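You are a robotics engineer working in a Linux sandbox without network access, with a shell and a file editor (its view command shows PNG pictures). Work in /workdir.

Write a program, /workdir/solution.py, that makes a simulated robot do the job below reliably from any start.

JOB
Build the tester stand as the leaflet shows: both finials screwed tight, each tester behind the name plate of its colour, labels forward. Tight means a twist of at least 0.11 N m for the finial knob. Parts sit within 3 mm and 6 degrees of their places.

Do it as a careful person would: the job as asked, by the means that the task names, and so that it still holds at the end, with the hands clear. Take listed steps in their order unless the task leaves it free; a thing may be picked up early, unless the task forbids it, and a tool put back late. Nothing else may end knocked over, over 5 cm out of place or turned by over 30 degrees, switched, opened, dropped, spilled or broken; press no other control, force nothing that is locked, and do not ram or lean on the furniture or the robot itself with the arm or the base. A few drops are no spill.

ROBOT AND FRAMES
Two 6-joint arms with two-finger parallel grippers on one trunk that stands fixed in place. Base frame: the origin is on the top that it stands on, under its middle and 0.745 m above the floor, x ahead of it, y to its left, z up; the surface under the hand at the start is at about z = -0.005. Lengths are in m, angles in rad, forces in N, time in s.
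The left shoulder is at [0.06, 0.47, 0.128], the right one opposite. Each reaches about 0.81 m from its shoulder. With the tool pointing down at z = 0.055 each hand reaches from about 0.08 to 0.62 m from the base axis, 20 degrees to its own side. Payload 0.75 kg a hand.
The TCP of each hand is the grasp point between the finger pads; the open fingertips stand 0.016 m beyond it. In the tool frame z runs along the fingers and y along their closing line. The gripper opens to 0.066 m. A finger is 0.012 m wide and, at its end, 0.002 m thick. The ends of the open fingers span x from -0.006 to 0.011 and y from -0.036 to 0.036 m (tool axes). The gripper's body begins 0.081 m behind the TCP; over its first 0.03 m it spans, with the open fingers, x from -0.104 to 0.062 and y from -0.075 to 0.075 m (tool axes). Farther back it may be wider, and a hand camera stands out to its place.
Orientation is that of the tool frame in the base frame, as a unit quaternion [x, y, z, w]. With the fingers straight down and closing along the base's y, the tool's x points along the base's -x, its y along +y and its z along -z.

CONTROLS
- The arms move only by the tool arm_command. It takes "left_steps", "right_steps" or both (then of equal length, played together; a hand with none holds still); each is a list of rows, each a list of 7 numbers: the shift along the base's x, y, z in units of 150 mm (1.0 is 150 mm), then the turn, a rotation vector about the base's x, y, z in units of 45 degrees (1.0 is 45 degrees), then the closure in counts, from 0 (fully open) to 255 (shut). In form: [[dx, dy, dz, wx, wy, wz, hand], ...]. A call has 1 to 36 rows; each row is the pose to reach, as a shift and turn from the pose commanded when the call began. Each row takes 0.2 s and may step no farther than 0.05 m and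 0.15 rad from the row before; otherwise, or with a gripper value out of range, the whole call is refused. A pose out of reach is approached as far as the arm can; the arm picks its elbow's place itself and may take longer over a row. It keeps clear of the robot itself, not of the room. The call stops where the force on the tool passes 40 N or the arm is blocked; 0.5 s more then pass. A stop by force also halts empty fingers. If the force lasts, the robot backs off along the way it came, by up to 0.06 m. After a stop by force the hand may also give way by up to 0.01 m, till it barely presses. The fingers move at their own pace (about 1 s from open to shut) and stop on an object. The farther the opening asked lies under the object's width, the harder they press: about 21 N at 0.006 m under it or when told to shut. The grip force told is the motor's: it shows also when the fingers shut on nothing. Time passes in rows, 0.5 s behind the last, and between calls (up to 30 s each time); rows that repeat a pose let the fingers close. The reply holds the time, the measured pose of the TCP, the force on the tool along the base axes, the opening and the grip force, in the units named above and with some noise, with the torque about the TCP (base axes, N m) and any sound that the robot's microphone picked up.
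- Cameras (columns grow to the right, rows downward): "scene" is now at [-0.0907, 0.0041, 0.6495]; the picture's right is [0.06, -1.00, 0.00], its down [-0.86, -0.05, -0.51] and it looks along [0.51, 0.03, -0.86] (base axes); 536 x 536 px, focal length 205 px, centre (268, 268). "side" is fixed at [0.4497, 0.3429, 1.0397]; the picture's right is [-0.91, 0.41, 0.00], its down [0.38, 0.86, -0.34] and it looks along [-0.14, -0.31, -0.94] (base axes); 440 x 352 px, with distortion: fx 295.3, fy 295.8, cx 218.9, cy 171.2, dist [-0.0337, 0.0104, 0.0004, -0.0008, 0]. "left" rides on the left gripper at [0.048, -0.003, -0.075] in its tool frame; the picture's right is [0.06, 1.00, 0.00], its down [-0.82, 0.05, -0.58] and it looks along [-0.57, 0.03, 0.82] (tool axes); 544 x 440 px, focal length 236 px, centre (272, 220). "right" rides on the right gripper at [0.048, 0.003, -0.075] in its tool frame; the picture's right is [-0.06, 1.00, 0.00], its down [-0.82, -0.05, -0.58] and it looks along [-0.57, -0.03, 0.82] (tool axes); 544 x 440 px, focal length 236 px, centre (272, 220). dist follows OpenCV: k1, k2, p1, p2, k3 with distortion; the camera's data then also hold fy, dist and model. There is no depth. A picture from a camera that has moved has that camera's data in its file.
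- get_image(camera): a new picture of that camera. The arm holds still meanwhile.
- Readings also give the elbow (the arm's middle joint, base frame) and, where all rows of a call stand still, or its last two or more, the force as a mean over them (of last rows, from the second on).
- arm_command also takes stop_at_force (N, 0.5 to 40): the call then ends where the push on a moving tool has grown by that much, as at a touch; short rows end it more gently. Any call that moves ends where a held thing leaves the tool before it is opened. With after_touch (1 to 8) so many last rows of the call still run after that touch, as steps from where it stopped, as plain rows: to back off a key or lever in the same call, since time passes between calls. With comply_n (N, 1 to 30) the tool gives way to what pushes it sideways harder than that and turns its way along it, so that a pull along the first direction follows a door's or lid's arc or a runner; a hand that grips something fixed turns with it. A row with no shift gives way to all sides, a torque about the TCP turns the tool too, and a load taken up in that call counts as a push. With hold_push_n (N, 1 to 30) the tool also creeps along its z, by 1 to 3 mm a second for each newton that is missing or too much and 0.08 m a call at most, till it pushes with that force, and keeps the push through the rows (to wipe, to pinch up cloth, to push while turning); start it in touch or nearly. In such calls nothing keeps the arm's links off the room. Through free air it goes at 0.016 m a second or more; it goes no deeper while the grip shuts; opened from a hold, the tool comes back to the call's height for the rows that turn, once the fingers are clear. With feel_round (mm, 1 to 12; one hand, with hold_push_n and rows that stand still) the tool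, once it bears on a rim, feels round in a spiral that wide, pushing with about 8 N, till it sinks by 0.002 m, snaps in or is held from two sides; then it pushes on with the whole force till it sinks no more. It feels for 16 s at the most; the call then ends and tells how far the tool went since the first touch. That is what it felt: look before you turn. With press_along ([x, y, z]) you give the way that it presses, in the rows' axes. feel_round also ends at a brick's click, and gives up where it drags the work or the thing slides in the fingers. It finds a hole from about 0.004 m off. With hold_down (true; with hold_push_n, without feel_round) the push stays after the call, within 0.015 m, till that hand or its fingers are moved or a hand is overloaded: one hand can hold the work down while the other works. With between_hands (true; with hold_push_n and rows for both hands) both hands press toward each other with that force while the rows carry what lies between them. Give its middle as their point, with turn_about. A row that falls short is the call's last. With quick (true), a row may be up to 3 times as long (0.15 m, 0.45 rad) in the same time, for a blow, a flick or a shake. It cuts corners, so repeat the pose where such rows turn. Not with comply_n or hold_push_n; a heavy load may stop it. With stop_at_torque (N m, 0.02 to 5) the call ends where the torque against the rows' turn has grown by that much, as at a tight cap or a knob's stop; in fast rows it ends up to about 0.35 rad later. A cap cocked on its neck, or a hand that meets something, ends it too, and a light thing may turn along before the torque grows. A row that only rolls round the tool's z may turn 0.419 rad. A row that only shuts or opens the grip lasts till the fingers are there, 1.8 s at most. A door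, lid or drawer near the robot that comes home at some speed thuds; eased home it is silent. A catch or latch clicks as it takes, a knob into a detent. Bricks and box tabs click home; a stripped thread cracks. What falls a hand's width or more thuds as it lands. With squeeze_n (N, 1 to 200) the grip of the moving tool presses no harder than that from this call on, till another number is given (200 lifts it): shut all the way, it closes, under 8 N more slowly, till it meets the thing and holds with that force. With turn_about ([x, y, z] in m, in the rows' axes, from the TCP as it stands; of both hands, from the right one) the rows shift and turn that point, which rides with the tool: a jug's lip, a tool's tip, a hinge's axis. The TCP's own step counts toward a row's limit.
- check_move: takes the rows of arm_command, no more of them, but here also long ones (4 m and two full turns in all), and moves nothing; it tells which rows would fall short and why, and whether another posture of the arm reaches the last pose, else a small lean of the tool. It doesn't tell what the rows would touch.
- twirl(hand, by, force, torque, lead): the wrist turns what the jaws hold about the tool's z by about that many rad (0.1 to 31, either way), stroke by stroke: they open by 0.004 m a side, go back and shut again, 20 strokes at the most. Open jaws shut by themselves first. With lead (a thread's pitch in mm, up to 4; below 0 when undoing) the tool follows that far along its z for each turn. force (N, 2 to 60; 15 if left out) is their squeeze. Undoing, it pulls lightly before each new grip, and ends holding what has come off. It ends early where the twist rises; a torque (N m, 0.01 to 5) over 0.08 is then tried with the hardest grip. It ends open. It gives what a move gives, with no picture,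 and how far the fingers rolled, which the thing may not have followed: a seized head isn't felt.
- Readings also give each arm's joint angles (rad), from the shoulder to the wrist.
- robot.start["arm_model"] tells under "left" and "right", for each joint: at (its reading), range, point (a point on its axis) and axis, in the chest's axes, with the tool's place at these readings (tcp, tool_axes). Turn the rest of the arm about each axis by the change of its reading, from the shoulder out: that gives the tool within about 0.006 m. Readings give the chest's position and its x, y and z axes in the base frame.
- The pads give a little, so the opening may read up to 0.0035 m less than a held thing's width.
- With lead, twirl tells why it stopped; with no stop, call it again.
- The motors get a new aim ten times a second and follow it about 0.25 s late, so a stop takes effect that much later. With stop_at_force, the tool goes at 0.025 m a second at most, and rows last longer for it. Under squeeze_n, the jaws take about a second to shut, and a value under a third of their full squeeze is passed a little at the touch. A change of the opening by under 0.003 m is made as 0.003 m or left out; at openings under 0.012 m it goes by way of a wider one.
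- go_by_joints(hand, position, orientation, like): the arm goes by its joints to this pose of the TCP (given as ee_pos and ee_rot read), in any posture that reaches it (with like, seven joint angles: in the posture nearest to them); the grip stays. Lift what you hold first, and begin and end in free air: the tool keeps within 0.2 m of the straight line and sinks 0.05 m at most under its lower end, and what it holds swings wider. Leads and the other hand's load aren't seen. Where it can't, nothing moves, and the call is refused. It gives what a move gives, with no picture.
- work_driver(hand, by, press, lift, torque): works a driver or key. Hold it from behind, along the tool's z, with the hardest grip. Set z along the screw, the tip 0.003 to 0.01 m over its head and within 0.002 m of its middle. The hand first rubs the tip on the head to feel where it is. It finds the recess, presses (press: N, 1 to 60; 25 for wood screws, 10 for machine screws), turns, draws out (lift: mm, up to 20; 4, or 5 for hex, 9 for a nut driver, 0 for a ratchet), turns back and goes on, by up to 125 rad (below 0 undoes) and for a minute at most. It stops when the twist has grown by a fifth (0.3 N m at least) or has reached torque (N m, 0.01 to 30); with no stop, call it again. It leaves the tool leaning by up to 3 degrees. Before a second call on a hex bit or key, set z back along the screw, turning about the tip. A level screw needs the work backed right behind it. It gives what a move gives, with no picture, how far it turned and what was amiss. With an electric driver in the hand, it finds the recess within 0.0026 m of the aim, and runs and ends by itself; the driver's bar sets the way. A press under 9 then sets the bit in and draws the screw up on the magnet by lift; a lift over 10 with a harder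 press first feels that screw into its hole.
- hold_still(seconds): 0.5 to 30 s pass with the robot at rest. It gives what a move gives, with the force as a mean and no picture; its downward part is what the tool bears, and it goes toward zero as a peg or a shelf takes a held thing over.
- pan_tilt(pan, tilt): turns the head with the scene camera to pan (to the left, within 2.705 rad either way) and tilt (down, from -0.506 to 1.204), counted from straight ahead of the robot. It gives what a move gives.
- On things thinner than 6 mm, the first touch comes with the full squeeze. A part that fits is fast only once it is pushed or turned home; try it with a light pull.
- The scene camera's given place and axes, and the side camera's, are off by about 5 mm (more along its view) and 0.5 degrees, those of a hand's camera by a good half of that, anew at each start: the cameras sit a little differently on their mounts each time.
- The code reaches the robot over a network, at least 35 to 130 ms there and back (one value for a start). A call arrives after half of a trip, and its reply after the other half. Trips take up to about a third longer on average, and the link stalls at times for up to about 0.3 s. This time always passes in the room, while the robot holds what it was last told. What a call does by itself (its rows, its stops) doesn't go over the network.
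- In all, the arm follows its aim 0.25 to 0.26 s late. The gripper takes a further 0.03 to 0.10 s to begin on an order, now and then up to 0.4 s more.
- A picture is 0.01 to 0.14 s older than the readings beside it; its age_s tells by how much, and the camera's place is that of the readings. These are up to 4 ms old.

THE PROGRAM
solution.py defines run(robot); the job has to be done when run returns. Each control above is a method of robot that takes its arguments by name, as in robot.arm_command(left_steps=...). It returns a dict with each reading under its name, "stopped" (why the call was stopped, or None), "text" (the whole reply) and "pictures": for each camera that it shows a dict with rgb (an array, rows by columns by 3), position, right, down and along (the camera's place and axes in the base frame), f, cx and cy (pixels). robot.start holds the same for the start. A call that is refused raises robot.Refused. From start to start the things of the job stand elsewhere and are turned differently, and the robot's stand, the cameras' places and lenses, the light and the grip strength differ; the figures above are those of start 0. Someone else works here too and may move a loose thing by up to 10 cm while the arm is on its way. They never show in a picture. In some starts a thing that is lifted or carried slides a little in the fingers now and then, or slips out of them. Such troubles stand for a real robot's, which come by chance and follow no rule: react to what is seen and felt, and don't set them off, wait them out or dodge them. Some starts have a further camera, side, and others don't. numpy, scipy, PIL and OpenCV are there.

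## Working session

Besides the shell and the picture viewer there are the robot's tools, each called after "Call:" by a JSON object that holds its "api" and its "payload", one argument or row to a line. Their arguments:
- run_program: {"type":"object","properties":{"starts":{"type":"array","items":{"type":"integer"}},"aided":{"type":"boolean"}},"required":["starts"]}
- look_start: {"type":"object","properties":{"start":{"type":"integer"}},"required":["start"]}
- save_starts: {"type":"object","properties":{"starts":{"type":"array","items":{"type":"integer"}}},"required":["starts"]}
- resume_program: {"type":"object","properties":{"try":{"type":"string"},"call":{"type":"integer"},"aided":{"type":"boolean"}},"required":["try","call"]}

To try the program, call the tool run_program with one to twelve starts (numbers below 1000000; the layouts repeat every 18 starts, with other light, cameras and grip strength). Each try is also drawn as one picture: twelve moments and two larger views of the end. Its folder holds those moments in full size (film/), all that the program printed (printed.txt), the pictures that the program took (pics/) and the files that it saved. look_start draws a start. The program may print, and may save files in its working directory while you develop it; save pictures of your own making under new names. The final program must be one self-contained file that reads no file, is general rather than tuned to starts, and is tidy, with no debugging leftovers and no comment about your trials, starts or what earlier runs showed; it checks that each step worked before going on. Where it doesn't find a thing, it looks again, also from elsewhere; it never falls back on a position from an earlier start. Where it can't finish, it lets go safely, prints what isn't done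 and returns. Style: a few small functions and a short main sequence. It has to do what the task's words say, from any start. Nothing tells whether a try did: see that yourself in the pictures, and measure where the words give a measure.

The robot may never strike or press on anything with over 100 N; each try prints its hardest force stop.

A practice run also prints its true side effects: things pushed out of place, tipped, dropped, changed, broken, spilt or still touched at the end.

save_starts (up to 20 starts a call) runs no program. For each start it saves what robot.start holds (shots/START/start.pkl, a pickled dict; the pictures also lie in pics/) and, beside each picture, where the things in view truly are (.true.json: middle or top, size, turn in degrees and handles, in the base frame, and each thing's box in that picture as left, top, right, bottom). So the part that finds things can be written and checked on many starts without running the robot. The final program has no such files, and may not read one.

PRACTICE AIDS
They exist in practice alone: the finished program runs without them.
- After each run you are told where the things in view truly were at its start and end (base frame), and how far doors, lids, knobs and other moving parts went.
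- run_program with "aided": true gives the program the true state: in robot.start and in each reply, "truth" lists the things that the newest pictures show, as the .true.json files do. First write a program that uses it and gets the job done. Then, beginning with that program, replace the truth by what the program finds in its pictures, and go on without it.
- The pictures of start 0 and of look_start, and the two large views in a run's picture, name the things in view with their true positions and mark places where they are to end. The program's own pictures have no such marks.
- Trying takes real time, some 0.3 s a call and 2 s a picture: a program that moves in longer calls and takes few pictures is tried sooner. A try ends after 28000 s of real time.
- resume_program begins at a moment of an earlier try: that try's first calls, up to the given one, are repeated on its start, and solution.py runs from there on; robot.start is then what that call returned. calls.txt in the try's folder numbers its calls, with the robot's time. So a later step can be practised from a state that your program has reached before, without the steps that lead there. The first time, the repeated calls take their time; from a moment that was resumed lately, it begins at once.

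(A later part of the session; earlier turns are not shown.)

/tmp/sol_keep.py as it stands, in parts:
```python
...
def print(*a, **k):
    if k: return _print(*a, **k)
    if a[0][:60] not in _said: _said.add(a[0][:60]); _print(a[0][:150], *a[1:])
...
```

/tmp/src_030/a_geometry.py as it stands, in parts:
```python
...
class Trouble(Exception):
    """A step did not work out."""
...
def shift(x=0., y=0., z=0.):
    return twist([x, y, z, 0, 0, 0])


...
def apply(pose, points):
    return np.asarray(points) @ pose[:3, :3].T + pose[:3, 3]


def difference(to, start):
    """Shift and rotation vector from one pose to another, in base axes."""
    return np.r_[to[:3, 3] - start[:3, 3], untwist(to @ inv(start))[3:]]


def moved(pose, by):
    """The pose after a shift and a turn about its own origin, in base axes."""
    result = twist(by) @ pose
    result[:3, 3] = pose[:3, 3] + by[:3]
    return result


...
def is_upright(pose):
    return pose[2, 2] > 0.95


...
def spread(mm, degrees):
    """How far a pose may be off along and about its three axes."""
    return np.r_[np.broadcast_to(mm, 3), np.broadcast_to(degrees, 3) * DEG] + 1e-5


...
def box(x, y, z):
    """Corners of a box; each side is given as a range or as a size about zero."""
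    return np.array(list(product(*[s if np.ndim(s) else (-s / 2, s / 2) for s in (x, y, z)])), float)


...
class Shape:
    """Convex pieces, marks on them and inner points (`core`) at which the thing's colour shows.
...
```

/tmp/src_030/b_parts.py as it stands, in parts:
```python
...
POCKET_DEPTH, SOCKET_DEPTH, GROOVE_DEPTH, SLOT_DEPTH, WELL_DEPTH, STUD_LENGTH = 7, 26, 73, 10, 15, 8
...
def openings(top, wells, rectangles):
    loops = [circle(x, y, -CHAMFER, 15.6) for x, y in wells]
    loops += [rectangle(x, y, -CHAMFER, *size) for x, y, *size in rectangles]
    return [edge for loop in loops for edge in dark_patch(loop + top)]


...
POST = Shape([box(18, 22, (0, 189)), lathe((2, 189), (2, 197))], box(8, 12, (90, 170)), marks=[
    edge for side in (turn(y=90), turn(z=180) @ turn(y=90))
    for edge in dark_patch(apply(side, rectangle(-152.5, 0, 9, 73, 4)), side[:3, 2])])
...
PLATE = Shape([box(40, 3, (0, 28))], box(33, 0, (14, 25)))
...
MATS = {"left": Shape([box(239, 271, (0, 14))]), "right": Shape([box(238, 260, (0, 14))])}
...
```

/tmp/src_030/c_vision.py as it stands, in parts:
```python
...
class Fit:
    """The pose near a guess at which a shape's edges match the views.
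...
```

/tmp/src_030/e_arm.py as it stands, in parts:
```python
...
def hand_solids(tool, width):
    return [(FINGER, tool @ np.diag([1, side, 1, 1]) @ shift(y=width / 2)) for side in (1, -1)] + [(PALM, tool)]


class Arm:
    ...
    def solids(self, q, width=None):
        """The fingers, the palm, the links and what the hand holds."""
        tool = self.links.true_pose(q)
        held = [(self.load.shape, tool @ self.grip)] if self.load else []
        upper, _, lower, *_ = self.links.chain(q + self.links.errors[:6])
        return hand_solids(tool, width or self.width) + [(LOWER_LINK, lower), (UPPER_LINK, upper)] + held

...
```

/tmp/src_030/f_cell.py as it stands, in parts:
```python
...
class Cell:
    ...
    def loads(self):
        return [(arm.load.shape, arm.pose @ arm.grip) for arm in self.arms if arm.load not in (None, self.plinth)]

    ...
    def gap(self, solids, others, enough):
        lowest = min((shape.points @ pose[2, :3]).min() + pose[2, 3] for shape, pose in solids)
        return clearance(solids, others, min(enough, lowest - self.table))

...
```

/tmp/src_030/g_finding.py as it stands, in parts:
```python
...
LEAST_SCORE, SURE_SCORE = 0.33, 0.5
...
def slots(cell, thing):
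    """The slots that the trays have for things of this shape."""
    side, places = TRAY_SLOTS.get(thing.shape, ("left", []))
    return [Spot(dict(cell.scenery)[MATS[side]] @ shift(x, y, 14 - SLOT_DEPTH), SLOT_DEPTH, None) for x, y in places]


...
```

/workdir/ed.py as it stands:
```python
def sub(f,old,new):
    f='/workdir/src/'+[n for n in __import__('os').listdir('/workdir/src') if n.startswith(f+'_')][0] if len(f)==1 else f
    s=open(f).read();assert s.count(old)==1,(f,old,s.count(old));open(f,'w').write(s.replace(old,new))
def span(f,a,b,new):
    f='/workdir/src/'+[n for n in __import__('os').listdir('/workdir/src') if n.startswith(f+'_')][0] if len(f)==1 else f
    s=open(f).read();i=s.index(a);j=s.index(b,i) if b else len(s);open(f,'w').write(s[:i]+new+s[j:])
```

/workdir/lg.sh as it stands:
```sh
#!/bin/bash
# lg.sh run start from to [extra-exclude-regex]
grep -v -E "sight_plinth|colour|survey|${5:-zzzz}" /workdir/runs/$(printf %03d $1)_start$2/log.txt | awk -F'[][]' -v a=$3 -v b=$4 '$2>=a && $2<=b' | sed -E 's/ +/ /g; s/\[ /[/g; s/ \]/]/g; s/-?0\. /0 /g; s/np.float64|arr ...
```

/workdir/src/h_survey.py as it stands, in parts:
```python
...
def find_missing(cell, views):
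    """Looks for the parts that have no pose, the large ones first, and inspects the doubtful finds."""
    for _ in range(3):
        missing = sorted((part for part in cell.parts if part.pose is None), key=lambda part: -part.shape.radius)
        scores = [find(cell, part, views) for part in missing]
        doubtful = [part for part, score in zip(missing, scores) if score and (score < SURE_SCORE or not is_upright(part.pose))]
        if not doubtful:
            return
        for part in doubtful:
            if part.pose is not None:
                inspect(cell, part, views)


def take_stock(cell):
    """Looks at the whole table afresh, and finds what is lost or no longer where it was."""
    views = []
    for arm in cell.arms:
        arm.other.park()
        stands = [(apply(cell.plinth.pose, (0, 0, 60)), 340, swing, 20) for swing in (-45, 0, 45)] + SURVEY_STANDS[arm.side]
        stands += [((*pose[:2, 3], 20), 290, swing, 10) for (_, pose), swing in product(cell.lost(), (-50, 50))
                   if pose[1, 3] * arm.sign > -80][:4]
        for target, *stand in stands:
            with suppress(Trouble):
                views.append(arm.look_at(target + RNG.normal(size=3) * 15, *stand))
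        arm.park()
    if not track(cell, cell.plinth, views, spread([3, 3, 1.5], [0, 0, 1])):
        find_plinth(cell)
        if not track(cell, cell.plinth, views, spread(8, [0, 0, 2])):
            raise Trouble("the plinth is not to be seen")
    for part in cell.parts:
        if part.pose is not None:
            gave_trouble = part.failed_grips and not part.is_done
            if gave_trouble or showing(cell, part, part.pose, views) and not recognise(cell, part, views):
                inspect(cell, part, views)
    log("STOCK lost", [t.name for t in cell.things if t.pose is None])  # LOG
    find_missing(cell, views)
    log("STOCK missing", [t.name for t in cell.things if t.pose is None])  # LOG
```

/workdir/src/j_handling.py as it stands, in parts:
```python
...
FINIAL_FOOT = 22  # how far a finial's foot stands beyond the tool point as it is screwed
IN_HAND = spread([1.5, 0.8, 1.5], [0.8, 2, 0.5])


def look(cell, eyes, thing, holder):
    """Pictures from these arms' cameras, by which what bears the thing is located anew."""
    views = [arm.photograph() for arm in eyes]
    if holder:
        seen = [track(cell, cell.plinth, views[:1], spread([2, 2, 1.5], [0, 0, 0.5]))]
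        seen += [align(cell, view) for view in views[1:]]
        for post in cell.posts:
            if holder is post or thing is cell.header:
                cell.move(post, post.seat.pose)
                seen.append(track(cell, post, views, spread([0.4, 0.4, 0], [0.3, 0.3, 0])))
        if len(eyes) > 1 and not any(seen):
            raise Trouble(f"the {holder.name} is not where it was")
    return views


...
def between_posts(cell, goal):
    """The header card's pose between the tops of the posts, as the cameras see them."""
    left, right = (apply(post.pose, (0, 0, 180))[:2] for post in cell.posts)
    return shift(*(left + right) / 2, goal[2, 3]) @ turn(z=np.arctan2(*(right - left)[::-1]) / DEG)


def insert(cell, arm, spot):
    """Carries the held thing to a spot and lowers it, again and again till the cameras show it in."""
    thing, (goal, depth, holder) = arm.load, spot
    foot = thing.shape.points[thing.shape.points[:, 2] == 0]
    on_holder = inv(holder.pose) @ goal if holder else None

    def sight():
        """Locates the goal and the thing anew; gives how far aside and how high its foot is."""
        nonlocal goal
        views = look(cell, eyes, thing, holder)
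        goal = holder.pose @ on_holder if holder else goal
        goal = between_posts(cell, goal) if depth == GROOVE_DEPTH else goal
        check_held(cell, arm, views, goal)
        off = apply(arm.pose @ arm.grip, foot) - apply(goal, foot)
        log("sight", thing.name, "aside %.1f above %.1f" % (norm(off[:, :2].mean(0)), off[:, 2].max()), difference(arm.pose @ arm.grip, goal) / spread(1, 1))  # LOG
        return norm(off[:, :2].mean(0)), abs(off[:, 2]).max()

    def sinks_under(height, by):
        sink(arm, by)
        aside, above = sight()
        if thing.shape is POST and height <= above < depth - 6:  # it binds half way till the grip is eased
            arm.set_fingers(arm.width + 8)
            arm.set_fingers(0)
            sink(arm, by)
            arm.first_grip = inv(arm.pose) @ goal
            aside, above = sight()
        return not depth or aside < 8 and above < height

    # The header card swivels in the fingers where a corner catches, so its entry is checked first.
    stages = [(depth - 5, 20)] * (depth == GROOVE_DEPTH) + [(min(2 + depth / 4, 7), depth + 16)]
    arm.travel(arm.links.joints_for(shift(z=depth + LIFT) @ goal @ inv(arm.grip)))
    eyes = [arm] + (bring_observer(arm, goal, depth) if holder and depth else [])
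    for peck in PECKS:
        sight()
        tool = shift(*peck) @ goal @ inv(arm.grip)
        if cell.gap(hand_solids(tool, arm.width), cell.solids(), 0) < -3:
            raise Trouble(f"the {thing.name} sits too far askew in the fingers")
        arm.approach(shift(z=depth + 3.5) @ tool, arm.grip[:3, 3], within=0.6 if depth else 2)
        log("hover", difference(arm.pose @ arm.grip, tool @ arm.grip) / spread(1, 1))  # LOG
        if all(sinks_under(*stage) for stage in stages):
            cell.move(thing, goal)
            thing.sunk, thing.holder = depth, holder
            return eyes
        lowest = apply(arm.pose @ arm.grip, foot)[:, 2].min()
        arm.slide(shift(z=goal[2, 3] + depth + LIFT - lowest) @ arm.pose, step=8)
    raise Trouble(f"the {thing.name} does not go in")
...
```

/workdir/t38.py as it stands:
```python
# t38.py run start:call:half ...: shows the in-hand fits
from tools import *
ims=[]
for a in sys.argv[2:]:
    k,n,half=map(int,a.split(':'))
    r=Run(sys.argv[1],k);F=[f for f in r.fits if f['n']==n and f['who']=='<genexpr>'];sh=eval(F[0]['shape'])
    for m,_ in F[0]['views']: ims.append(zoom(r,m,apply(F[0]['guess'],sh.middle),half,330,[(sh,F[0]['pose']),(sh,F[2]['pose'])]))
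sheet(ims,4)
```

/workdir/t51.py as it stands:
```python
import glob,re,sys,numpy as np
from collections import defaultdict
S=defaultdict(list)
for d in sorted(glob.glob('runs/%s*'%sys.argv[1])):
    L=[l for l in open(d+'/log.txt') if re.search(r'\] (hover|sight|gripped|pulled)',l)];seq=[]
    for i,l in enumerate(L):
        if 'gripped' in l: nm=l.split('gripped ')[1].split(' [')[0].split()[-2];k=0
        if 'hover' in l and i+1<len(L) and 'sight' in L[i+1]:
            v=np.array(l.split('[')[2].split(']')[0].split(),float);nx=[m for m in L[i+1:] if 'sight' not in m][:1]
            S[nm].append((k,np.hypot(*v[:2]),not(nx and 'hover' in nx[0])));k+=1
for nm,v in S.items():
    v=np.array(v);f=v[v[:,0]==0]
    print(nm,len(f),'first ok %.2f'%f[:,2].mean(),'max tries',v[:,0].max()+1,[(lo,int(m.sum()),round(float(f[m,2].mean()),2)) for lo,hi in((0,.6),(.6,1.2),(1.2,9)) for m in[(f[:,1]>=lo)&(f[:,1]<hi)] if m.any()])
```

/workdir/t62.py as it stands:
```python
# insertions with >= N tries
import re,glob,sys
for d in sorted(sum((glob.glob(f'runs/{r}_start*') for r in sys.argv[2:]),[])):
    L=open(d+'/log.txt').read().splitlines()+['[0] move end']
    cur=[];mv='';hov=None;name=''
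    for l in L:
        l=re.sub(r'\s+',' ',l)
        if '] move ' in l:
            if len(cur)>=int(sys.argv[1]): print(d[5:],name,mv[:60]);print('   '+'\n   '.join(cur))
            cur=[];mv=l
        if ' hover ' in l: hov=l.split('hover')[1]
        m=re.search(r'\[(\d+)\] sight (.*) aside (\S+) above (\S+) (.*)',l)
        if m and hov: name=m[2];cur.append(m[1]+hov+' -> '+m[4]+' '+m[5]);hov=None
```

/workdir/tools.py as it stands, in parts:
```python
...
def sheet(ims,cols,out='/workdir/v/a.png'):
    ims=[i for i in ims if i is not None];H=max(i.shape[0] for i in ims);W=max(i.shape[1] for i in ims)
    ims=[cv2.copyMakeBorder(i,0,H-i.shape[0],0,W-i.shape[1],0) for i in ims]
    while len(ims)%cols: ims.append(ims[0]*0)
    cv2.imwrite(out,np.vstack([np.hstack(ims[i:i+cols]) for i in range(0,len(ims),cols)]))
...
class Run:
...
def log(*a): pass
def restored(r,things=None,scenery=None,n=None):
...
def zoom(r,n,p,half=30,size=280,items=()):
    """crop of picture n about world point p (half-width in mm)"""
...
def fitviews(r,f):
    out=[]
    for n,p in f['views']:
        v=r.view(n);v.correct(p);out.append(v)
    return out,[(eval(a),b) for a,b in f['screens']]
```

```bash
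cd /workdir && grep -n "TROUBLE" runs/031_start81/log.txt | cut -c1-150; grep "purple plate\|move " runs/031_start81/log.txt | grep -v colour | sed -E 's/ +/ /g' | cut -c1-140 | sed -n 8,75p; python3 t51.py 031; python3 t62.py 4 031
```

```text
925:[654] TROUBLE the purple plate does not go in ['assemble', 'bring', 'carry_out', 'transfer', 'insert']
963:[751] TROUBLE the purple plate does not go in ['assemble', 'bring', 'carry_out', 'transfer', 'insert']
[389] move right ((0, 0, 13), 0, 24, 0) 0.05 0.12 [ 296.52 -119.27 193.98] 1.0
[518] plan purple plate 23 9 0.37
[518] move left ((0, 0, 22), -30, 40, 270) 0.17 0.37 [228.09 -77.18 50.07] 1.0
[529] gripped purple plate 38.9 [ 0.57 0.39 0.6 0.17 -0.21 -0.08]
[536] sight purple plate aside 3.5 above 31.9 [-3.19 -1.24 31.49 1.13 0.91 -1.63]
[547] sight purple plate aside 2.1 above 5.1 [ 1.61 -1.38 5.01 0.23 -2.87 0.39]
[550] sight purple plate aside 2.2 above 33.3 [ 1.82 -1.14 33.18 0.26 -1.56 0.42]
[561] sight purple plate aside 0.7 above 4.7 [ 0.73 0.16 4.57 -0.17 -1.2 -0.27]
[564] sight purple plate aside 1.3 above 33.6 [ 1.28 -0.1 33.51 -0. -1. -0.44]
[575] sight purple plate aside 1.1 above 4.9 [ 1.03 0.36 4.76 -0.16 -1.18 -0.22]
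[578] sight purple plate aside 0.8 above 35.9 [ 0.76 -0.34 35.73 -0.41 -0.27 -0.46]
[589] sight purple plate aside 3.5 above 11.5 [-0.58 -3.48 11.25 -0.48 -0.86 -0.65]
[592] sight purple plate aside 3.0 above 34.0 [-1.93 -2.25 33.95 -0.12 -0.45 -1.43]
[607] sight purple plate aside 1.5 above 5.0 [ 1.49 0.38 4.94 0.07 -1.96 0.09]
[610] sight purple plate aside 1.0 above 36.0 [ 1.01 -0.12 35.99 0.18 -0.19 -0.03]
[623] sight purple plate aside 3.6 above 11.9 [ 0.26 -3.58 11.32 -1.46 -0.7 -0.05]
[626] sight purple plate aside 4.6 above 37.7 [ 0.45 -4.57 37.18 -1.44 -0.7 -0.35]
[639] sight purple plate aside 4.2 above 11.8 [ 0.82 4.11 11.64 0.38 -1.22 0.79]
[642] sight purple plate aside 5.9 above 37.2 [ 0.91 5.81 36.7 1.32 -1.06 0.65]
[653] sight purple plate aside 2.2 above 5.7 [ 1.85 -1.24 5.38 -0.34 -3.09 0.23]
[654] TROUBLE the purple plate does not go in ['assemble', 'bring', 'carry_out', 'transfer', 'insert']
[658] sight purple plate aside 0.5 above 40.8 [-0.46 -0.3 40.44 -0.88 2.66 0.04]
[669] sight purple plate aside 2.0 above 5.5 [ 1.68 -1.02 5.4 -0.09 -0.86 -0.1 ]
[671] sight purple plate aside 3.0 above 41.7 [ 1.95 -2.25 41.39 -0.77 -1.06 -0.12]
[682] sight purple plate aside 4.0 above 5.2 [ 3.26 -2.35 5.1 -0.13 -1.26 -0.48]
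[684] sight purple plate aside 5.8 above 40.7 [ 3.8 -4.37 40.35 -0.75 -1.42 -0.57]
[693] sight purple plate aside 3.2 above 5.2 [ 2.95 -1.2 5.13 -0.03 -0.53 -0.47]
[695] sight purple plate aside 3.8 above 40.1 [ 3.19 -2. 39.83 -0.66 -0.77 -0.25]
[706] sight purple plate aside 1.0 above 15.2 [-0.09 -0.95 14.98 -0.57 -0.85 0.51]
[708] sight purple plate aside 3.0 above 36.9 [-2.96 0.82 36.59 -0.94 -0.59 1.46]
[719] sight purple plate aside 7.0 above 12.2 [ 6.89 1.02 12.19 -0.09 1.34 -0.09]
[721] sight purple plate aside 4.9 above 35.3 [ 4.48 1.85 35.22 -0.22 2.05 0.16]
[729] sight purple plate aside 1.9 above 12.4 [ 1.16 -1.52 12.35 0.18 -0.66 -0.32]
[731] sight purple plate aside 2.0 above 39.8 [ 0.4 -2. 39.73 -0.21 -0.64 -0.35]
[738] sight purple plate aside 1.4 above 12.2 [ 0.71 1.21 12.19 -0.15 -0.04 -0.23]
[740] sight purple plate aside 1.1 above 41.3 [ 1.1 0.25 41.11 -0.56 -0.42 -0.47]
[750] sight purple plate aside 2.8 above 11.0 [ 2.38 -1.59 10.95 0.25 -0.52 -0.51]
[751] TROUBLE the purple plate does not go in ['assemble', 'bring', 'carry_out', 'transfer', 'insert']
[798] STOCK lost ['purple plate']
[803] INSPECTED purple plate True
[803] plan purple plate 3 9 inf
[803] move left ((0, 0, 22), 50, 40, 90) 0.84 1.63 [250.8 252.5 2.62] 1.0
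[815] gripped purple plate 38.9 [-0.27 -0.66 3.54 -0.72 0.19 -0.41]
[818] sight purple plate aside 0.9 above 37.7 [ 0.87 -0.23 37.61 0.11 -1.61 -0.58]
[829] sight purple plate aside 0.7 above 1.3 [ 0.58 -0.46 1.12 -0.37 -0.42 0.31]
[833] plan purple plate 22 9 0.38
[833] move left ((0, 0, 22), 30, 40, 90) 0.1 0.38 [229.04 -77.02 50.09] 1.0
[845] gripped purple plate 38.9 [-0.03 0.13 1.37 -0.26 -0.11 -0.12]
[852] sight purple plate aside 2.1 above 33.3 [-2.03 0.45 32.81 0.82 2.81 -0.12]
[865] sight purple plate aside 1.4 above 1.0 [ 1.34 0.49 0.92 0.12 -2.83 -0.41]
[870] move left ((0, 0, 22), -15, 40, 90) 0.06 0.4 [250.8 252.5 2.62] 1.0
[910] move left ((0, 0, 22), -15, 40, 270) 0.06 0.13 [218.4 50.47 49.79] 1.0
[957] move left ((0, 0, 22), 15, 40, 270) 0.06 0.43 [145.73 -20.99 20.04] 1.0
[1002] move right ((0, 0, 22), 15, 40, 90) 0.08 0.16 [152.06 -95.7 20.24] 1.0
[1038] move left ((0, 0, 22), 15, 40, 90) 0.06 0.12 [145.64 -19.45 21.57] 1.0
[1071] move left ((0, 0, 22), 15, 40, 90) 0.07 0.13 [140.13 54.35 19.91] 1.0
[1106] move right ((0, 0, 73), 30, 18, 120) 0.06 0.12 [245.54 53.03 43.91] 1.0
[1143] move right ((0, 0, 32), 80, 30, 0) 0.06 0.37 [ 6.77 -186.77 13.62] 0.0
[1172] move right ((0, 0, 42), 55, 30, 0) 0.05 0.1 [249.5 -9.85 45.14] 1.0
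[1207] move right ((0, 0, 73), 30, 18, 120) 0.06 0.12 [254.12 -72.87 46.05] 1.0
[1244] move right ((0, 0, 73), 15, 18, 135) 0.04 0.08 [173.56 58.9 16.55] 1.0
[1281] move right ((0, 0, 46), 25, 30, 120) 0.04 0.07 [179.96 -16.48 16.42] 1.0
[1353] move right ((0, 0, 46), 25, 30, 120) 0.03 0.06 [187.11 -90.35 16.57] 1.0
riser 8 first ok 0.88 max tries 4.0 [(0, 7, 0.86), (1.2, 1, 1.0)]
post 25 first ok 0.96 max tries 2.0 [(0, 14, 1.0), (0.6, 6, 1.0), (1.2, 5, 0.8)]
card 8 first ok 0.88 max tries 3.0 [(0, 7, 1.0), (1.2, 1, 0.0)]
plate 50 first ok 0.80 max tries 16.0 [(0, 43, 0.84), (0.6, 1, 1.0), (1.2, 6, 0.5)]
tester 41 first ok 0.78 max tries 6.0 [(0, 28, 0.89), (0.6, 2, 0.5), (1.2, 11, 0.55)]
cup 15 first ok 0.93 max tries 2.0 [(0, 10, 0.9), (0.6, 4, 1.0), (1.2, 1, 1.0)]
031_start79 purple plate [634] move left ((0, 0, 22), -15, 40, 270) 0.07 0.46 [218.3 
   651 [ 0.2 -0.24 3.76 -0.42 0.26 -0.02] [-0.75 -0.26 21.13] -> 26.5 [-3.66 0.82 26.39 0.19 0.66 -1.01]
   663 [ 0.02 -0.12 12.39 0.06 -0.1 0.19] -> 7.7 [ 0.94 -0.37 7.65 0.43 -2.01 0.09]
   677 [ 0.45 0.17 12.7 -0.26 -0.57 0.17] -> 5.5 [ 1.03 -0.15 5.24 0.34 -3.89 0.07]
   693 [-0.57 -0.05 13.8 -0.23 0.1 0.07] -> 3.1 [ 0.21 -1.37 2.84 -0.45 -1.43 -0.2 ]
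031_start80 amber tester [824] move right ((0, 0, 46), 25, 30, 120) 0.03 0.06 [181.22
   853 [-1.21 -0.8 16.57 -0.25 0.48 0.11] -> 11.3 [-1.26 0.8 10.99 0.02 1.36 -0.64]
   868 [ 0.43 0.34 16.33 -0.14 -0.26 -0.25] -> 12.1 [ 0.15 1.86 12.07 0.03 0.06 -1.12]
   885 [ 0.83 -1.63 16.22 0.04 0.16 -0.35] -> 12.2 [ 1.63 0.49 12.08 0.51 0.18 -0.72]
   902 [ 0.12 -0.02 19.5 -0.03 -0.32 -0.04] -> -0.5 [-1.52 0.14 -0.94 -0.93 1.51 -0.49]
031_start81 purple plate [518] move left ((0, 0, 22), -30, 40, 270) 0.17 0.37 [228.09
   536 [ 0.12 -0.69 3.12 0.33 0.36 0.08] [-1.36 -0.17 21.71] -> 31.9 [-3.19 -1.24 31.49 1.13 0.91 -1.63]
   547 [-0.46 0.37 13.87 0.68 0.28 0.15] -> 5.1 [ 1.61 -1.38 5.01 0.23 -2.87 0.39]
   561 [ 0.43 -0.17 12.58 0.1 0.1 -0.06] -> 4.7 [ 0.73 0.16 4.57 -0.17 -1.2 -0.27]
   575 [ 0.18 0.44 11.32 0.01 0.16 -0.16] -> 4.9 [ 1.03 0.36 4.76 -0.16 -1.18 -0.22]
   589 [-0.33 -0.28 13.86 0.16 -0.11 0.06] -> 11.5 [-0.58 -3.48 11.25 -0.48 -0.86 -0.65]
   607 [-0.41 0.88 13.34 0.24 0.38 0.24] -> 5.0 [ 1.49 0.38 4.94 0.07 -1.96 0.09]
   623 [-0.51 -1.46 12.16 -0.73 0.51 -0.25] -> 11.9 [ 0.26 -3.58 11.32 -1.46 -0.7 -0.05]
   639 [-0.18 0.9 14.02 -0.08 -0.21 0.27] -> 11.8 [ 0.82 4.11 11.64 0.38 -1.22 0.79]
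   653 [ 0.56 -0.2 14.22 -0.48 -0.25 0.19] -> 5.7 [ 1.85 -1.24 5.38 -0.34 -3.09 0.23]
   669 [-0.22 0.1 12.41 0.01 -0.34 0.3 ] -> 5.5 [ 1.68 -1.02 5.4 -0.09 -0.86 -0.1 ]
   682 [ 0.49 0.32 13.37 0.26 -0.36 0.06] -> 5.2 [ 3.26 -2.35 5.1 -0.13 -1.26 -0.48]
   693 [ 0.24 0.12 14.71 0.24 0.13 -0.28] -> 5.2 [ 2.95 -1.2 5.13 -0.03 -0.53 -0.47]
   706 [ 0.89 -0.77 14.65 -0.29 -0.28 -0.26] -> 15.2 [-0.09 -0.95 14.98 -0.57 -0.85 0.51]
   719 [ 1.78 0.11 14.47 0.13 0.47 0.1 ] -> 12.2 [ 6.89 1.02 12.19 -0.09 1.34 -0.09]
   729 [-0.14 0.2 13.96 0.22 -0.28 -0.07] -> 12.4 [ 1.16 -1.52 12.35 0.18 -0.66 -0.32]
   738 [-0.47 -0.09 14.05 -0.19 0.43 0.03] -> 12.2 [ 0.71 1.21 12.19 -0.15 -0.04 -0.23]
   750 [ 0.02 -0.41 13.62 0.15 -0.19 -0.02] -> 11.0 [ 2.38 -1.59 10.95 0.25 -0.52 -0.51]
031_start81 green tester [1353] move right ((0, 0, 46), 25, 30, 120) 0.03 0.06 [187.1
   1384 [-0.55 1.68 16.81 0.46 0.16 0.13] -> 14.6 [ 2.03 4.15 14.34 0.88 -0.08 0.23]
   1400 [-0.09 -0.49 17.29 -0.21 -0.59 0.12] -> 13.6 [-1.31 0.25 12.85 -1.85 2.31 0.63]
   1413 [ 0. -0.44 19.19 -0.02 0.16 0.13] -> 12.7 [ 2.43 1.11 12.38 0.43 -1.11 -0.56]
   1428 [ 0.12 -0.17 19.69 0.49 -0.21 -0.19] -> -0.3 [-1.19 -0.02 -0.79 -1.31 1.05 0.83]
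031_start82 riser [107] move left ((0, 0, 37), 0, 56, 0) 0.04 0.07 [239.79 -10
   134 [-0.31 -0.43 8.4 -0.02 0.42 -0. ] -> 4.8 [-0.24 0.14 2.63 -1.24 -0.05 0.03]
   148 [ 0.29 0.34 7.12 -0.42 -0.17 0.01] -> 5.3 [-0.79 0.21 3.04 -1.28 0.14 0.12]
   161 [-0.06 -0.46 10.3 -0.3 -0.19 -0.07] -> 6.0 [ 0.48 -0.66 5.85 0.09 0.05 0.1 ]
   176 [-0.03 0.34 9.6 0.36 0.43 0.09] -> 0.9 [-0.65 0.29 0.41 0.03 0.53 0.09]
031_start82 blue plate [669] move left ((0, 0, 22), -7, 40, 270) 0.24 0.36 [206.52 
   699 [-0.13 -0.51 12.53 -0.36 -0.19 -0.19] -> 8.5 [ 0.11 -1.62 8.07 -0.84 -1.33 0.08]
   715 [ 0.08 -0.71 12.87 -0.09 0.34 -0.22] -> 8.5 [ 0.17 -1.5 8.51 -0.05 -0.08 -0.32]
   730 [ 0.2 0.24 11.99 -0.09 -0. 0.18] -> 10.5 [ 2.94 0.1 10.28 -0.36 -0.62 0.31]
   744 [-0.3 0.12 13.81 -0.12 -0.05 0.01] -> 1.1 [-0.19 -0.53 0.82 -0.66 -0.93 0.18]
031_start84 amber plate [683] move left ((0, 0, 22), 30, 40, 270) 0.07 0.37 [ 259.62
   719 [-0.27 -0.09 13.59 -0.06 0.12 0.07] -> 9.6 [0.42 0.14 9.53 0.19 0.1 0.41]
   732 [-0.49 -0.08 12.19 0.16 -0.1 -0.22] -> 9.8 [-0.59 -0.69 9.61 0.53 -0.17 -0.02]
   746 [-0.95 0.11 11.99 -0.41 0.67 -0.01] -> 10.3 [ 1.75 -1.35 9.99 -0.88 0.17 0.47]
   759 [-0.23 -0.28 12.59 -0.3 0.58 0.11] -> 9.7 [-2.06 -0.06 9.62 -0.3 0.17 0.53]
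   771 [-0.35 0.41 12.7 -0.01 0.38 0.11] -> 9.9 [ 1.76 0.54 9.75 -0.39 -0.62 0.14]
   784 [ 0.94 -0.04 11.2 -0.05 -0.07 0.07] -> 10.0 [ 1.39 -1.79 9.82 -0.22 -0.69 0.25]
   796 [-0.14 -0.36 12.08 0.08 0.5 0.12] -> 9.7 [ 0.42 -0.69 9.6 -0.18 0.18 0.64]
   808 [ 0.37 0.25 13.84 -0.41 0.09 0.05] -> 10.4 [ 1.03 -1.14 10.07 -0.88 -0.08 0.03]
031_start84 amber plate [975] move left ((0, 0, 22), -7, 40, 90) 0.05 1.34 [246.43 2
   996 [ 0.36 0.13 13.72 0.08 -0.17 0. ] -> 7.9 [ 0.29 -0.69 7.87 -0.03 0.28 -0.06]
   1009 [-0.1 -0.12 12.86 0.08 -0.17 0.35] -> 7.9 [ 0.69 -0.82 7.85 -0.13 0.31 0.13]
   1020 [-0.28 -0.26 13.37 -0.26 -0.54 -0.01] -> 7.9 [ 1.57 -1.89 7.78 -0.39 -0.27 0.28]
   1031 [ 0.53 -0.1 14.16 0.04 0.3 -0.14] -> 8.0 [ 0.72 -1.72 7.81 -0.33 -0.61 0.26]
   1044 [-0.29 0.03 12.48 0.09 0.04 0.18] -> 7.8 [ 0.45 0.64 7.72 -0.09 0.63 0.45]
   1059 [ 0.31 -1.15 13.13 -0.01 -0.57 -0.11] -> 7.6 [ 2.7 -4.66 7.31 -0.81 -0.51 -0.42]
   1070 [-0.52 -0.16 14.04 0.69 0.26 -0.3 ] -> 7.3 [ 1.26 0. 7.13 0.59 -0.81 -0.19]
   1080 [ 0.09 -0.23 13.66 0. -0.35 -0.07] -> 7.4 [ 1.24 -1.53 7.32 -0.01 -0.89 0.04]
   1098 [ 0.39 0.03 11.6 0.16 -0.08 -0.11] -> 1.2 [ 2.82 -2.02 0.82 0.55 -6.84 0.78]
031_start85 green tester [869] move right ((0, 0, 46), 25, 30, 120) 0.03 0.07 [176.52
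   894 [-0.07 0.18 19.05 -0.09 0.46 -0.24] -> 11.6 [-0.9 -1.2 11.4 0.2 0.8 -1.01]
   910 [-1.34 1.77 17.48 0.17 0.05 0.34] -> 14.2 [-0.2 4.44 13.95 0.89 -0.08 -0.31]
   923 [ 0.5 -0.15 18.78 -0.53 -0.08 0.14] -> 11.8 [ 0.24 0.27 11.67 0.15 -0.57 -0.55]
   939 [-0.52 0.9 16.92 -0.09 0.71 0.13] -> 15.2 [-1.47 2.56 15.09 0.28 0.39 -0.12]
   952 [-0.48 0.31 19.07 -0.1 0.61 -0.17] -> 11.8 [ 0.2 0.42 11.56 0.33 -0.88 -0.3 ]
   968 [-0.47 -0.03 18.75 -0.49 0.46 -0.05] -> 0.3 [-1.26 -0.93 0.07 -0.57 0.61 -0.89]
```

```bash
cd /workdir && W=150 ./lg.sh 31 81 525 562 "fit |label|colour"; python3 t38.py 31 81:536:40 81:547:40 81:561:40 81:669:40 81:682:40
```

```text
[528] at grip [-0.54 0.18 0.59 0.14 -0.1 0.03]
[529] gripped purple plate 38.9 [0.57 0.39 0.6 0.17 -0.21 -0.08]
[536] sight purple plate aside 3.5 above 31.9 [-3.19 -1.24 31.49 1.13 0.91 -1.63]
[539] hover [-0.46 0.37 13.87 0.68 0.28 0.15]
[540] sink 5 [1.5 -0.7 -3.1] [0.3, -2.8, 2.6]
[541] sink 10 [1.4 -0.4 -7.1] [0.6, -2.5, 2.5]
[542] sink 15 [1.4 -0.6 -11.4] [0.5, -1.8, 2.3]
[543] sink 20 [1.2 -1.4 -11.6] [-1.8, 5.7, 4.3]
[544] sink 25 [1. -1.5 -11.8] [-0.8, -3.6, 12.2]
[547] sight purple plate aside 2.1 above 5.1 [1.61 -1.38 5.01 0.23 -2.87 0.39]
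[550] sight purple plate aside 2.2 above 33.3 [1.82 -1.14 33.18 0.26 -1.56 0.42]
[554] hover [0.43 -0.17 12.58 0.1 0.1 -0.06]
[555] sink 5 [0.1 0 -4.3] [-0.5, -1.2, 2.5]
[556] sink 10 [0.2 0.3 -8.6] [-0.5, -1.6, 2.4]
[557] sink 15 [0 0.4 -10.6] [-1.1, -6.3, 8.8]
[558] sink 20 [-0.1 0.2 -10.6] [-2.6, -5.6, 13.3]
[561] sight purple plate aside 0.7 above 4.7 [0.73 0.16 4.57 -0.17 -1.2 -0.27]
```

View /workdir/v/a.png

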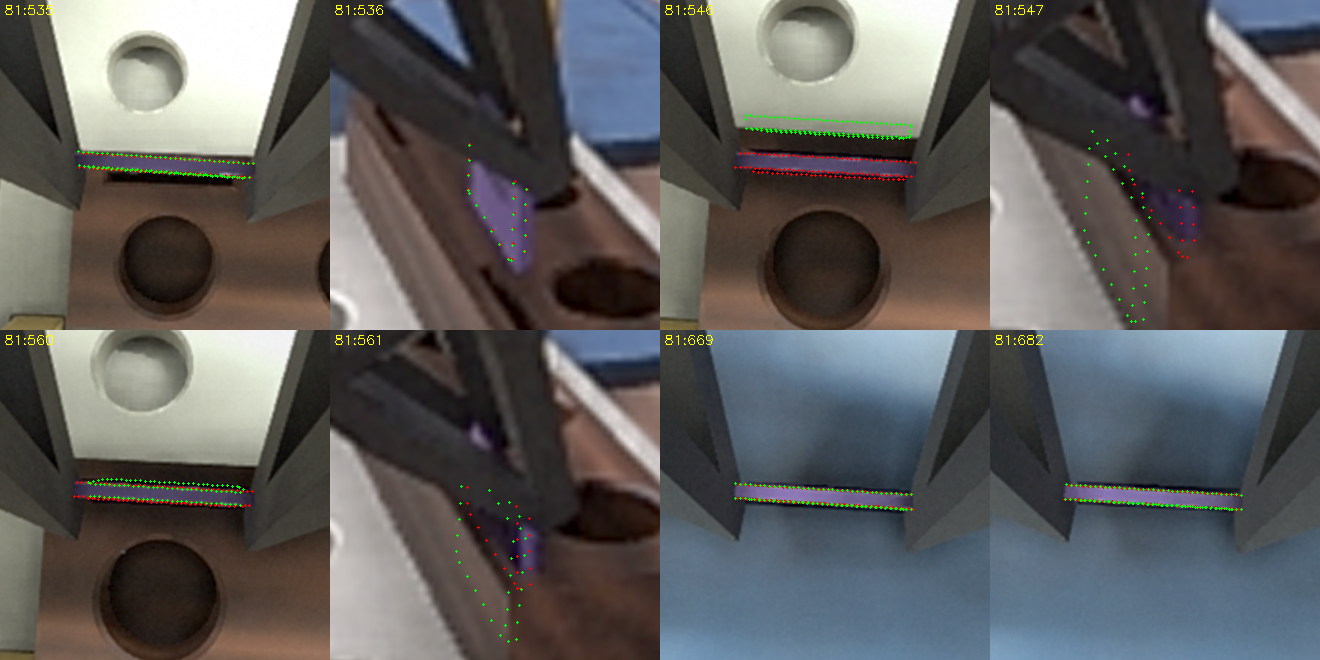

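```bash
cd /workdir && rm -rf /tmp/src_031 && cp -r src /tmp/src_031 && cat > /tmp/e1.py <<'E'
from ed import *
sub('j','''def insert(cell, arm, spot):''','''def in_tray_slot(cell, shape, goal, views):
    """A pose in a slot of a tray, which is light and may have shifted, as the cameras see that slot."""
    length, width, _ = np.ptp(shape.points, axis=0) + 0.7
    mouth = Shape([box(1, 1, 1)], marks=openings((0, 0, SLOT_DEPTH), [], [(0, 0, length, width)]))
    fit = Fit(mouth, goal, views, spread([4, 4, 0], [0, 0, 1]), cell.loads())
    return fit.pose if fit.quality > 0.45 and fit.count > 30 else goal


def tool_for(cell, arm, goal):
    """The tool that has the held thing at its goal. In a cramped place, a thing that has swivelled may lean a little."""
    lean = np.clip(difference(goal @ inv(arm.first_grip), goal @ inv(arm.grip)), -MOST_LEAN, MOST_LEAN)
    tools = [moved(goal, lean * share) @ inv(arm.grip) for share in (0, 0.5, 1)]
    gaps = np.array([cell.gap(hand_solids(tool, arm.width), cell.solids(), 2) for tool in tools])
    if gaps.max() < -3:
        raise Trouble(f"the {arm.load.name} sits too far askew in the fingers")
    log("gaps", gaps)  # LOG
    return tools[np.argmax(gaps - [0, 1.5, 3])]


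def insert(cell, arm, spot):''')
sub('j','''        goal = holder.pose @ on_holder if holder else goal
        goal = between_posts(cell, goal) if depth == GROOVE_DEPTH else goal
''','''        if holder:
            goal = holder.pose @ on_holder
        elif depth:
            goal = in_tray_slot(cell, thing.shape, goal, views)
        if depth == GROOVE_DEPTH:
            goal = between_posts(cell, goal)
''')
sub('j','''        if thing.shape is POST and height <= above < depth - 6:  # it binds half way till the grip is eased
''','''        if height <= above < depth - STANDS_ALONE.get(thing.shape, depth):  # stuck half way, it drops as the grip is eased
''')
sub('j','''        tool = shift(*peck) @ goal @ inv(arm.grip)
        if cell.gap(hand_solids(tool, arm.width), cell.solids(), 0) < -3:
            raise Trouble(f"the {thing.name} sits too far askew in the fingers")
''','''        tool = tool_for(cell, arm, shift(*peck) @ goal)
''')
sub('j','''IN_HAND = spread([1.5, 0.8, 1.5], [0.8, 2, 0.5])
''','''IN_HAND, MOST_LEAN = spread([1.5, 0.8, 1.5], [0.8, 2, 0.5]), spread(0, [5, 5, 0])
STANDS_ALONE = {POST: 6, PLATE: 3.5}  # how deep in its recess a part can't topple
''')
sub('h','''        doubtful = [part for part, score in zip(missing, scores) if score and (score < SURE_SCORE or not is_upright(part.pose))]
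''','''        doubtful = [part for part, score in zip(missing, scores)
                    if score and (score < SURE_SCORE or not is_upright(part.pose) or part.last_pose is not None)]
''')
sub('h','''    for part in cell.parts:
        if part.pose is not None:
            gave_trouble''','''    track_trays(cell, views)
    for part in cell.parts:
        if part.pose is not None:
            gave_trouble''')
sub('h','''def take_stock(cell):''','''def track_trays(cell, views):
    for index, (shape, pose) in enumerate(cell.scenery):
        if shape in MATS.values():
            others = [solid for solid in cell.solids() if solid[0] is not shape]
            fit = Fit(shape, pose, views, spread([5, 5, 0], [0, 0, 1]), others)
            cell.scenery[index] = shape, fit.pose if fit.quality > 0.3 else pose


def take_stock(cell):''')
E
PYTHONPATH=/workdir:$PYTHONPATH python3 /tmp/e1.py; grep -h "survey MATS" runs/031_start8[0-4]/log.txt | cut -c1-100
cat > t72.py <<'E'
# tray slot fits on logged hover views
from tools import *
ims=[]
for run,k,ns in [(31,84,[709,721,734,987,998,1022,1084,719,996]),(31,81,[658,671,708,818,669,719])]+eval(sys.argv[1] if len(sys.argv)>1 else '[]'):
    r=Run(run,k)
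    for n in ns:
        c=restored(r,n=n);F=[f for f in r.fits if f['n']==n and f['who']=='<genexpr>'][0];V,_=fitviews(r,F);a=c.arms[V[0].side=='right']
        t=[t for t in c.things if t.shape is eval(F['shape'])][0];a.load=t;a.grip=inv(a.pose)@F['pose']
        g=min((s.pose for s in slots(c,t)),key=lambda p:norm((p-F['pose'])[:2,3]))
        q=[];fi=Fit.__init__
        def f(s,*x,**y): fi(s,*x,**y);q.append(s)
        Fit.__init__=f;p=in_tray_slot(c,t.shape,g,V);Fit.__init__=fi
        print(k,n,'q %.2f n %d'%(q[0].quality,q[0].count),difference(q[0].pose,g)/spread(1,1))
        ims.append(zoom(r,F['views'][0][0],apply(g,(0,0,10)),45,260,[(q[0].shape,g),(q[0].shape,p)]))
sheet(ims,5)
E
python3 t72.py
```

```text
[53] fit 47 survey MATS['left'] q 0.69 n 2523 moved [ 1.4   1.8  -0.    0.    0.    0.14]
[53] fit 54 survey MATS['right'] q 0.70 n 2745 moved [-0.03 -1.64 -0.   -0.    0.    0.08]
[53] fit 47 survey MATS['left'] q 0.72 n 2511 moved [ 1.78 -0.91 -0.    0.    0.    0.15]
[53] fit 54 survey MATS['right'] q 0.69 n 2583 moved [ 1.11  0.36 -0.   -0.    0.   -0.01]
[55] fit 47 survey MATS['left'] q 0.74 n 2420 moved [ 1.23 -0.52 -0.    0.    0.   -0.34]
[55] fit 54 survey MATS['right'] q 0.68 n 2781 moved [-0.86  0.11 -0.   -0.    0.   -0.13]
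[53] fit 47 survey MATS['left'] q 0.70 n 2619 moved [-0.36  1.52 -0.    0.    0.   -0.13]
[53] fit 54 survey MATS['right'] q 0.72 n 2788 moved [-0.26 -0.11  0.   -0.    0.    0.25]
[52] fit 47 survey MATS['left'] q 0.74 n 2317 moved [ 0.27 -0.95 -0.    0.    0.    0.29]
[52] fit 54 survey MATS['right'] q 0.68 n 2716 moved [ 0.64 -0.31  0.   -0.   -0.   -0.29]
84 709 q 0.72 n 63 [-1.12 -7.74 -0.    0.   -0.    0.51]
84 721 q 0.71 n 63 [-0.72 -7.56 -0.    0.   -0.    0.58]
84 734 q 0.70 n 63 [-0.31 -7.33 -0.    0.   -0.    0.5 ]
84 987 q 0.67 n 58 [ 1.8  -6.52 -0.    0.   -0.    0.39]
84 998 q 0.69 n 58 [ 1.78 -7.34 -0.    0.   -0.    0.41]
84 1022 q 0.67 n 58 [ 1.85 -7.04 -0.    0.   -0.    0.38]
84 1084 q 0.67 n 59 [ 2.31 -6.3  -0.    0.   -0.    0.26]
84 719 q 0.00 n 6 [-1.8  -4.95 -0.    0.    0.    0.01]
84 996 q 0.63 n 33 [-0.67  0.93  0.    0.   -0.    0.52]
81 658 q 0.66 n 25 [-0.31 -0.01  0.    0.   -0.    0.18]
81 671 q 0.00 n 0 [-0.  0. -0.  0.  0. -0.]
81 708 q 0.67 n 47 [ 1.43 -0.49 -0.   -0.    0.   -0.09]
81 818 q 0.69 n 65 [-3.15 -2.03  0.   -0.   -0.   -0.06]
81 669 q 0.00 n 0 [-0.  0. -0.  0.  0. -0.]
81 719 q 0.00 n 0 [ 6.48 -0.67 -0.    0.   -0.   -0.15]
```

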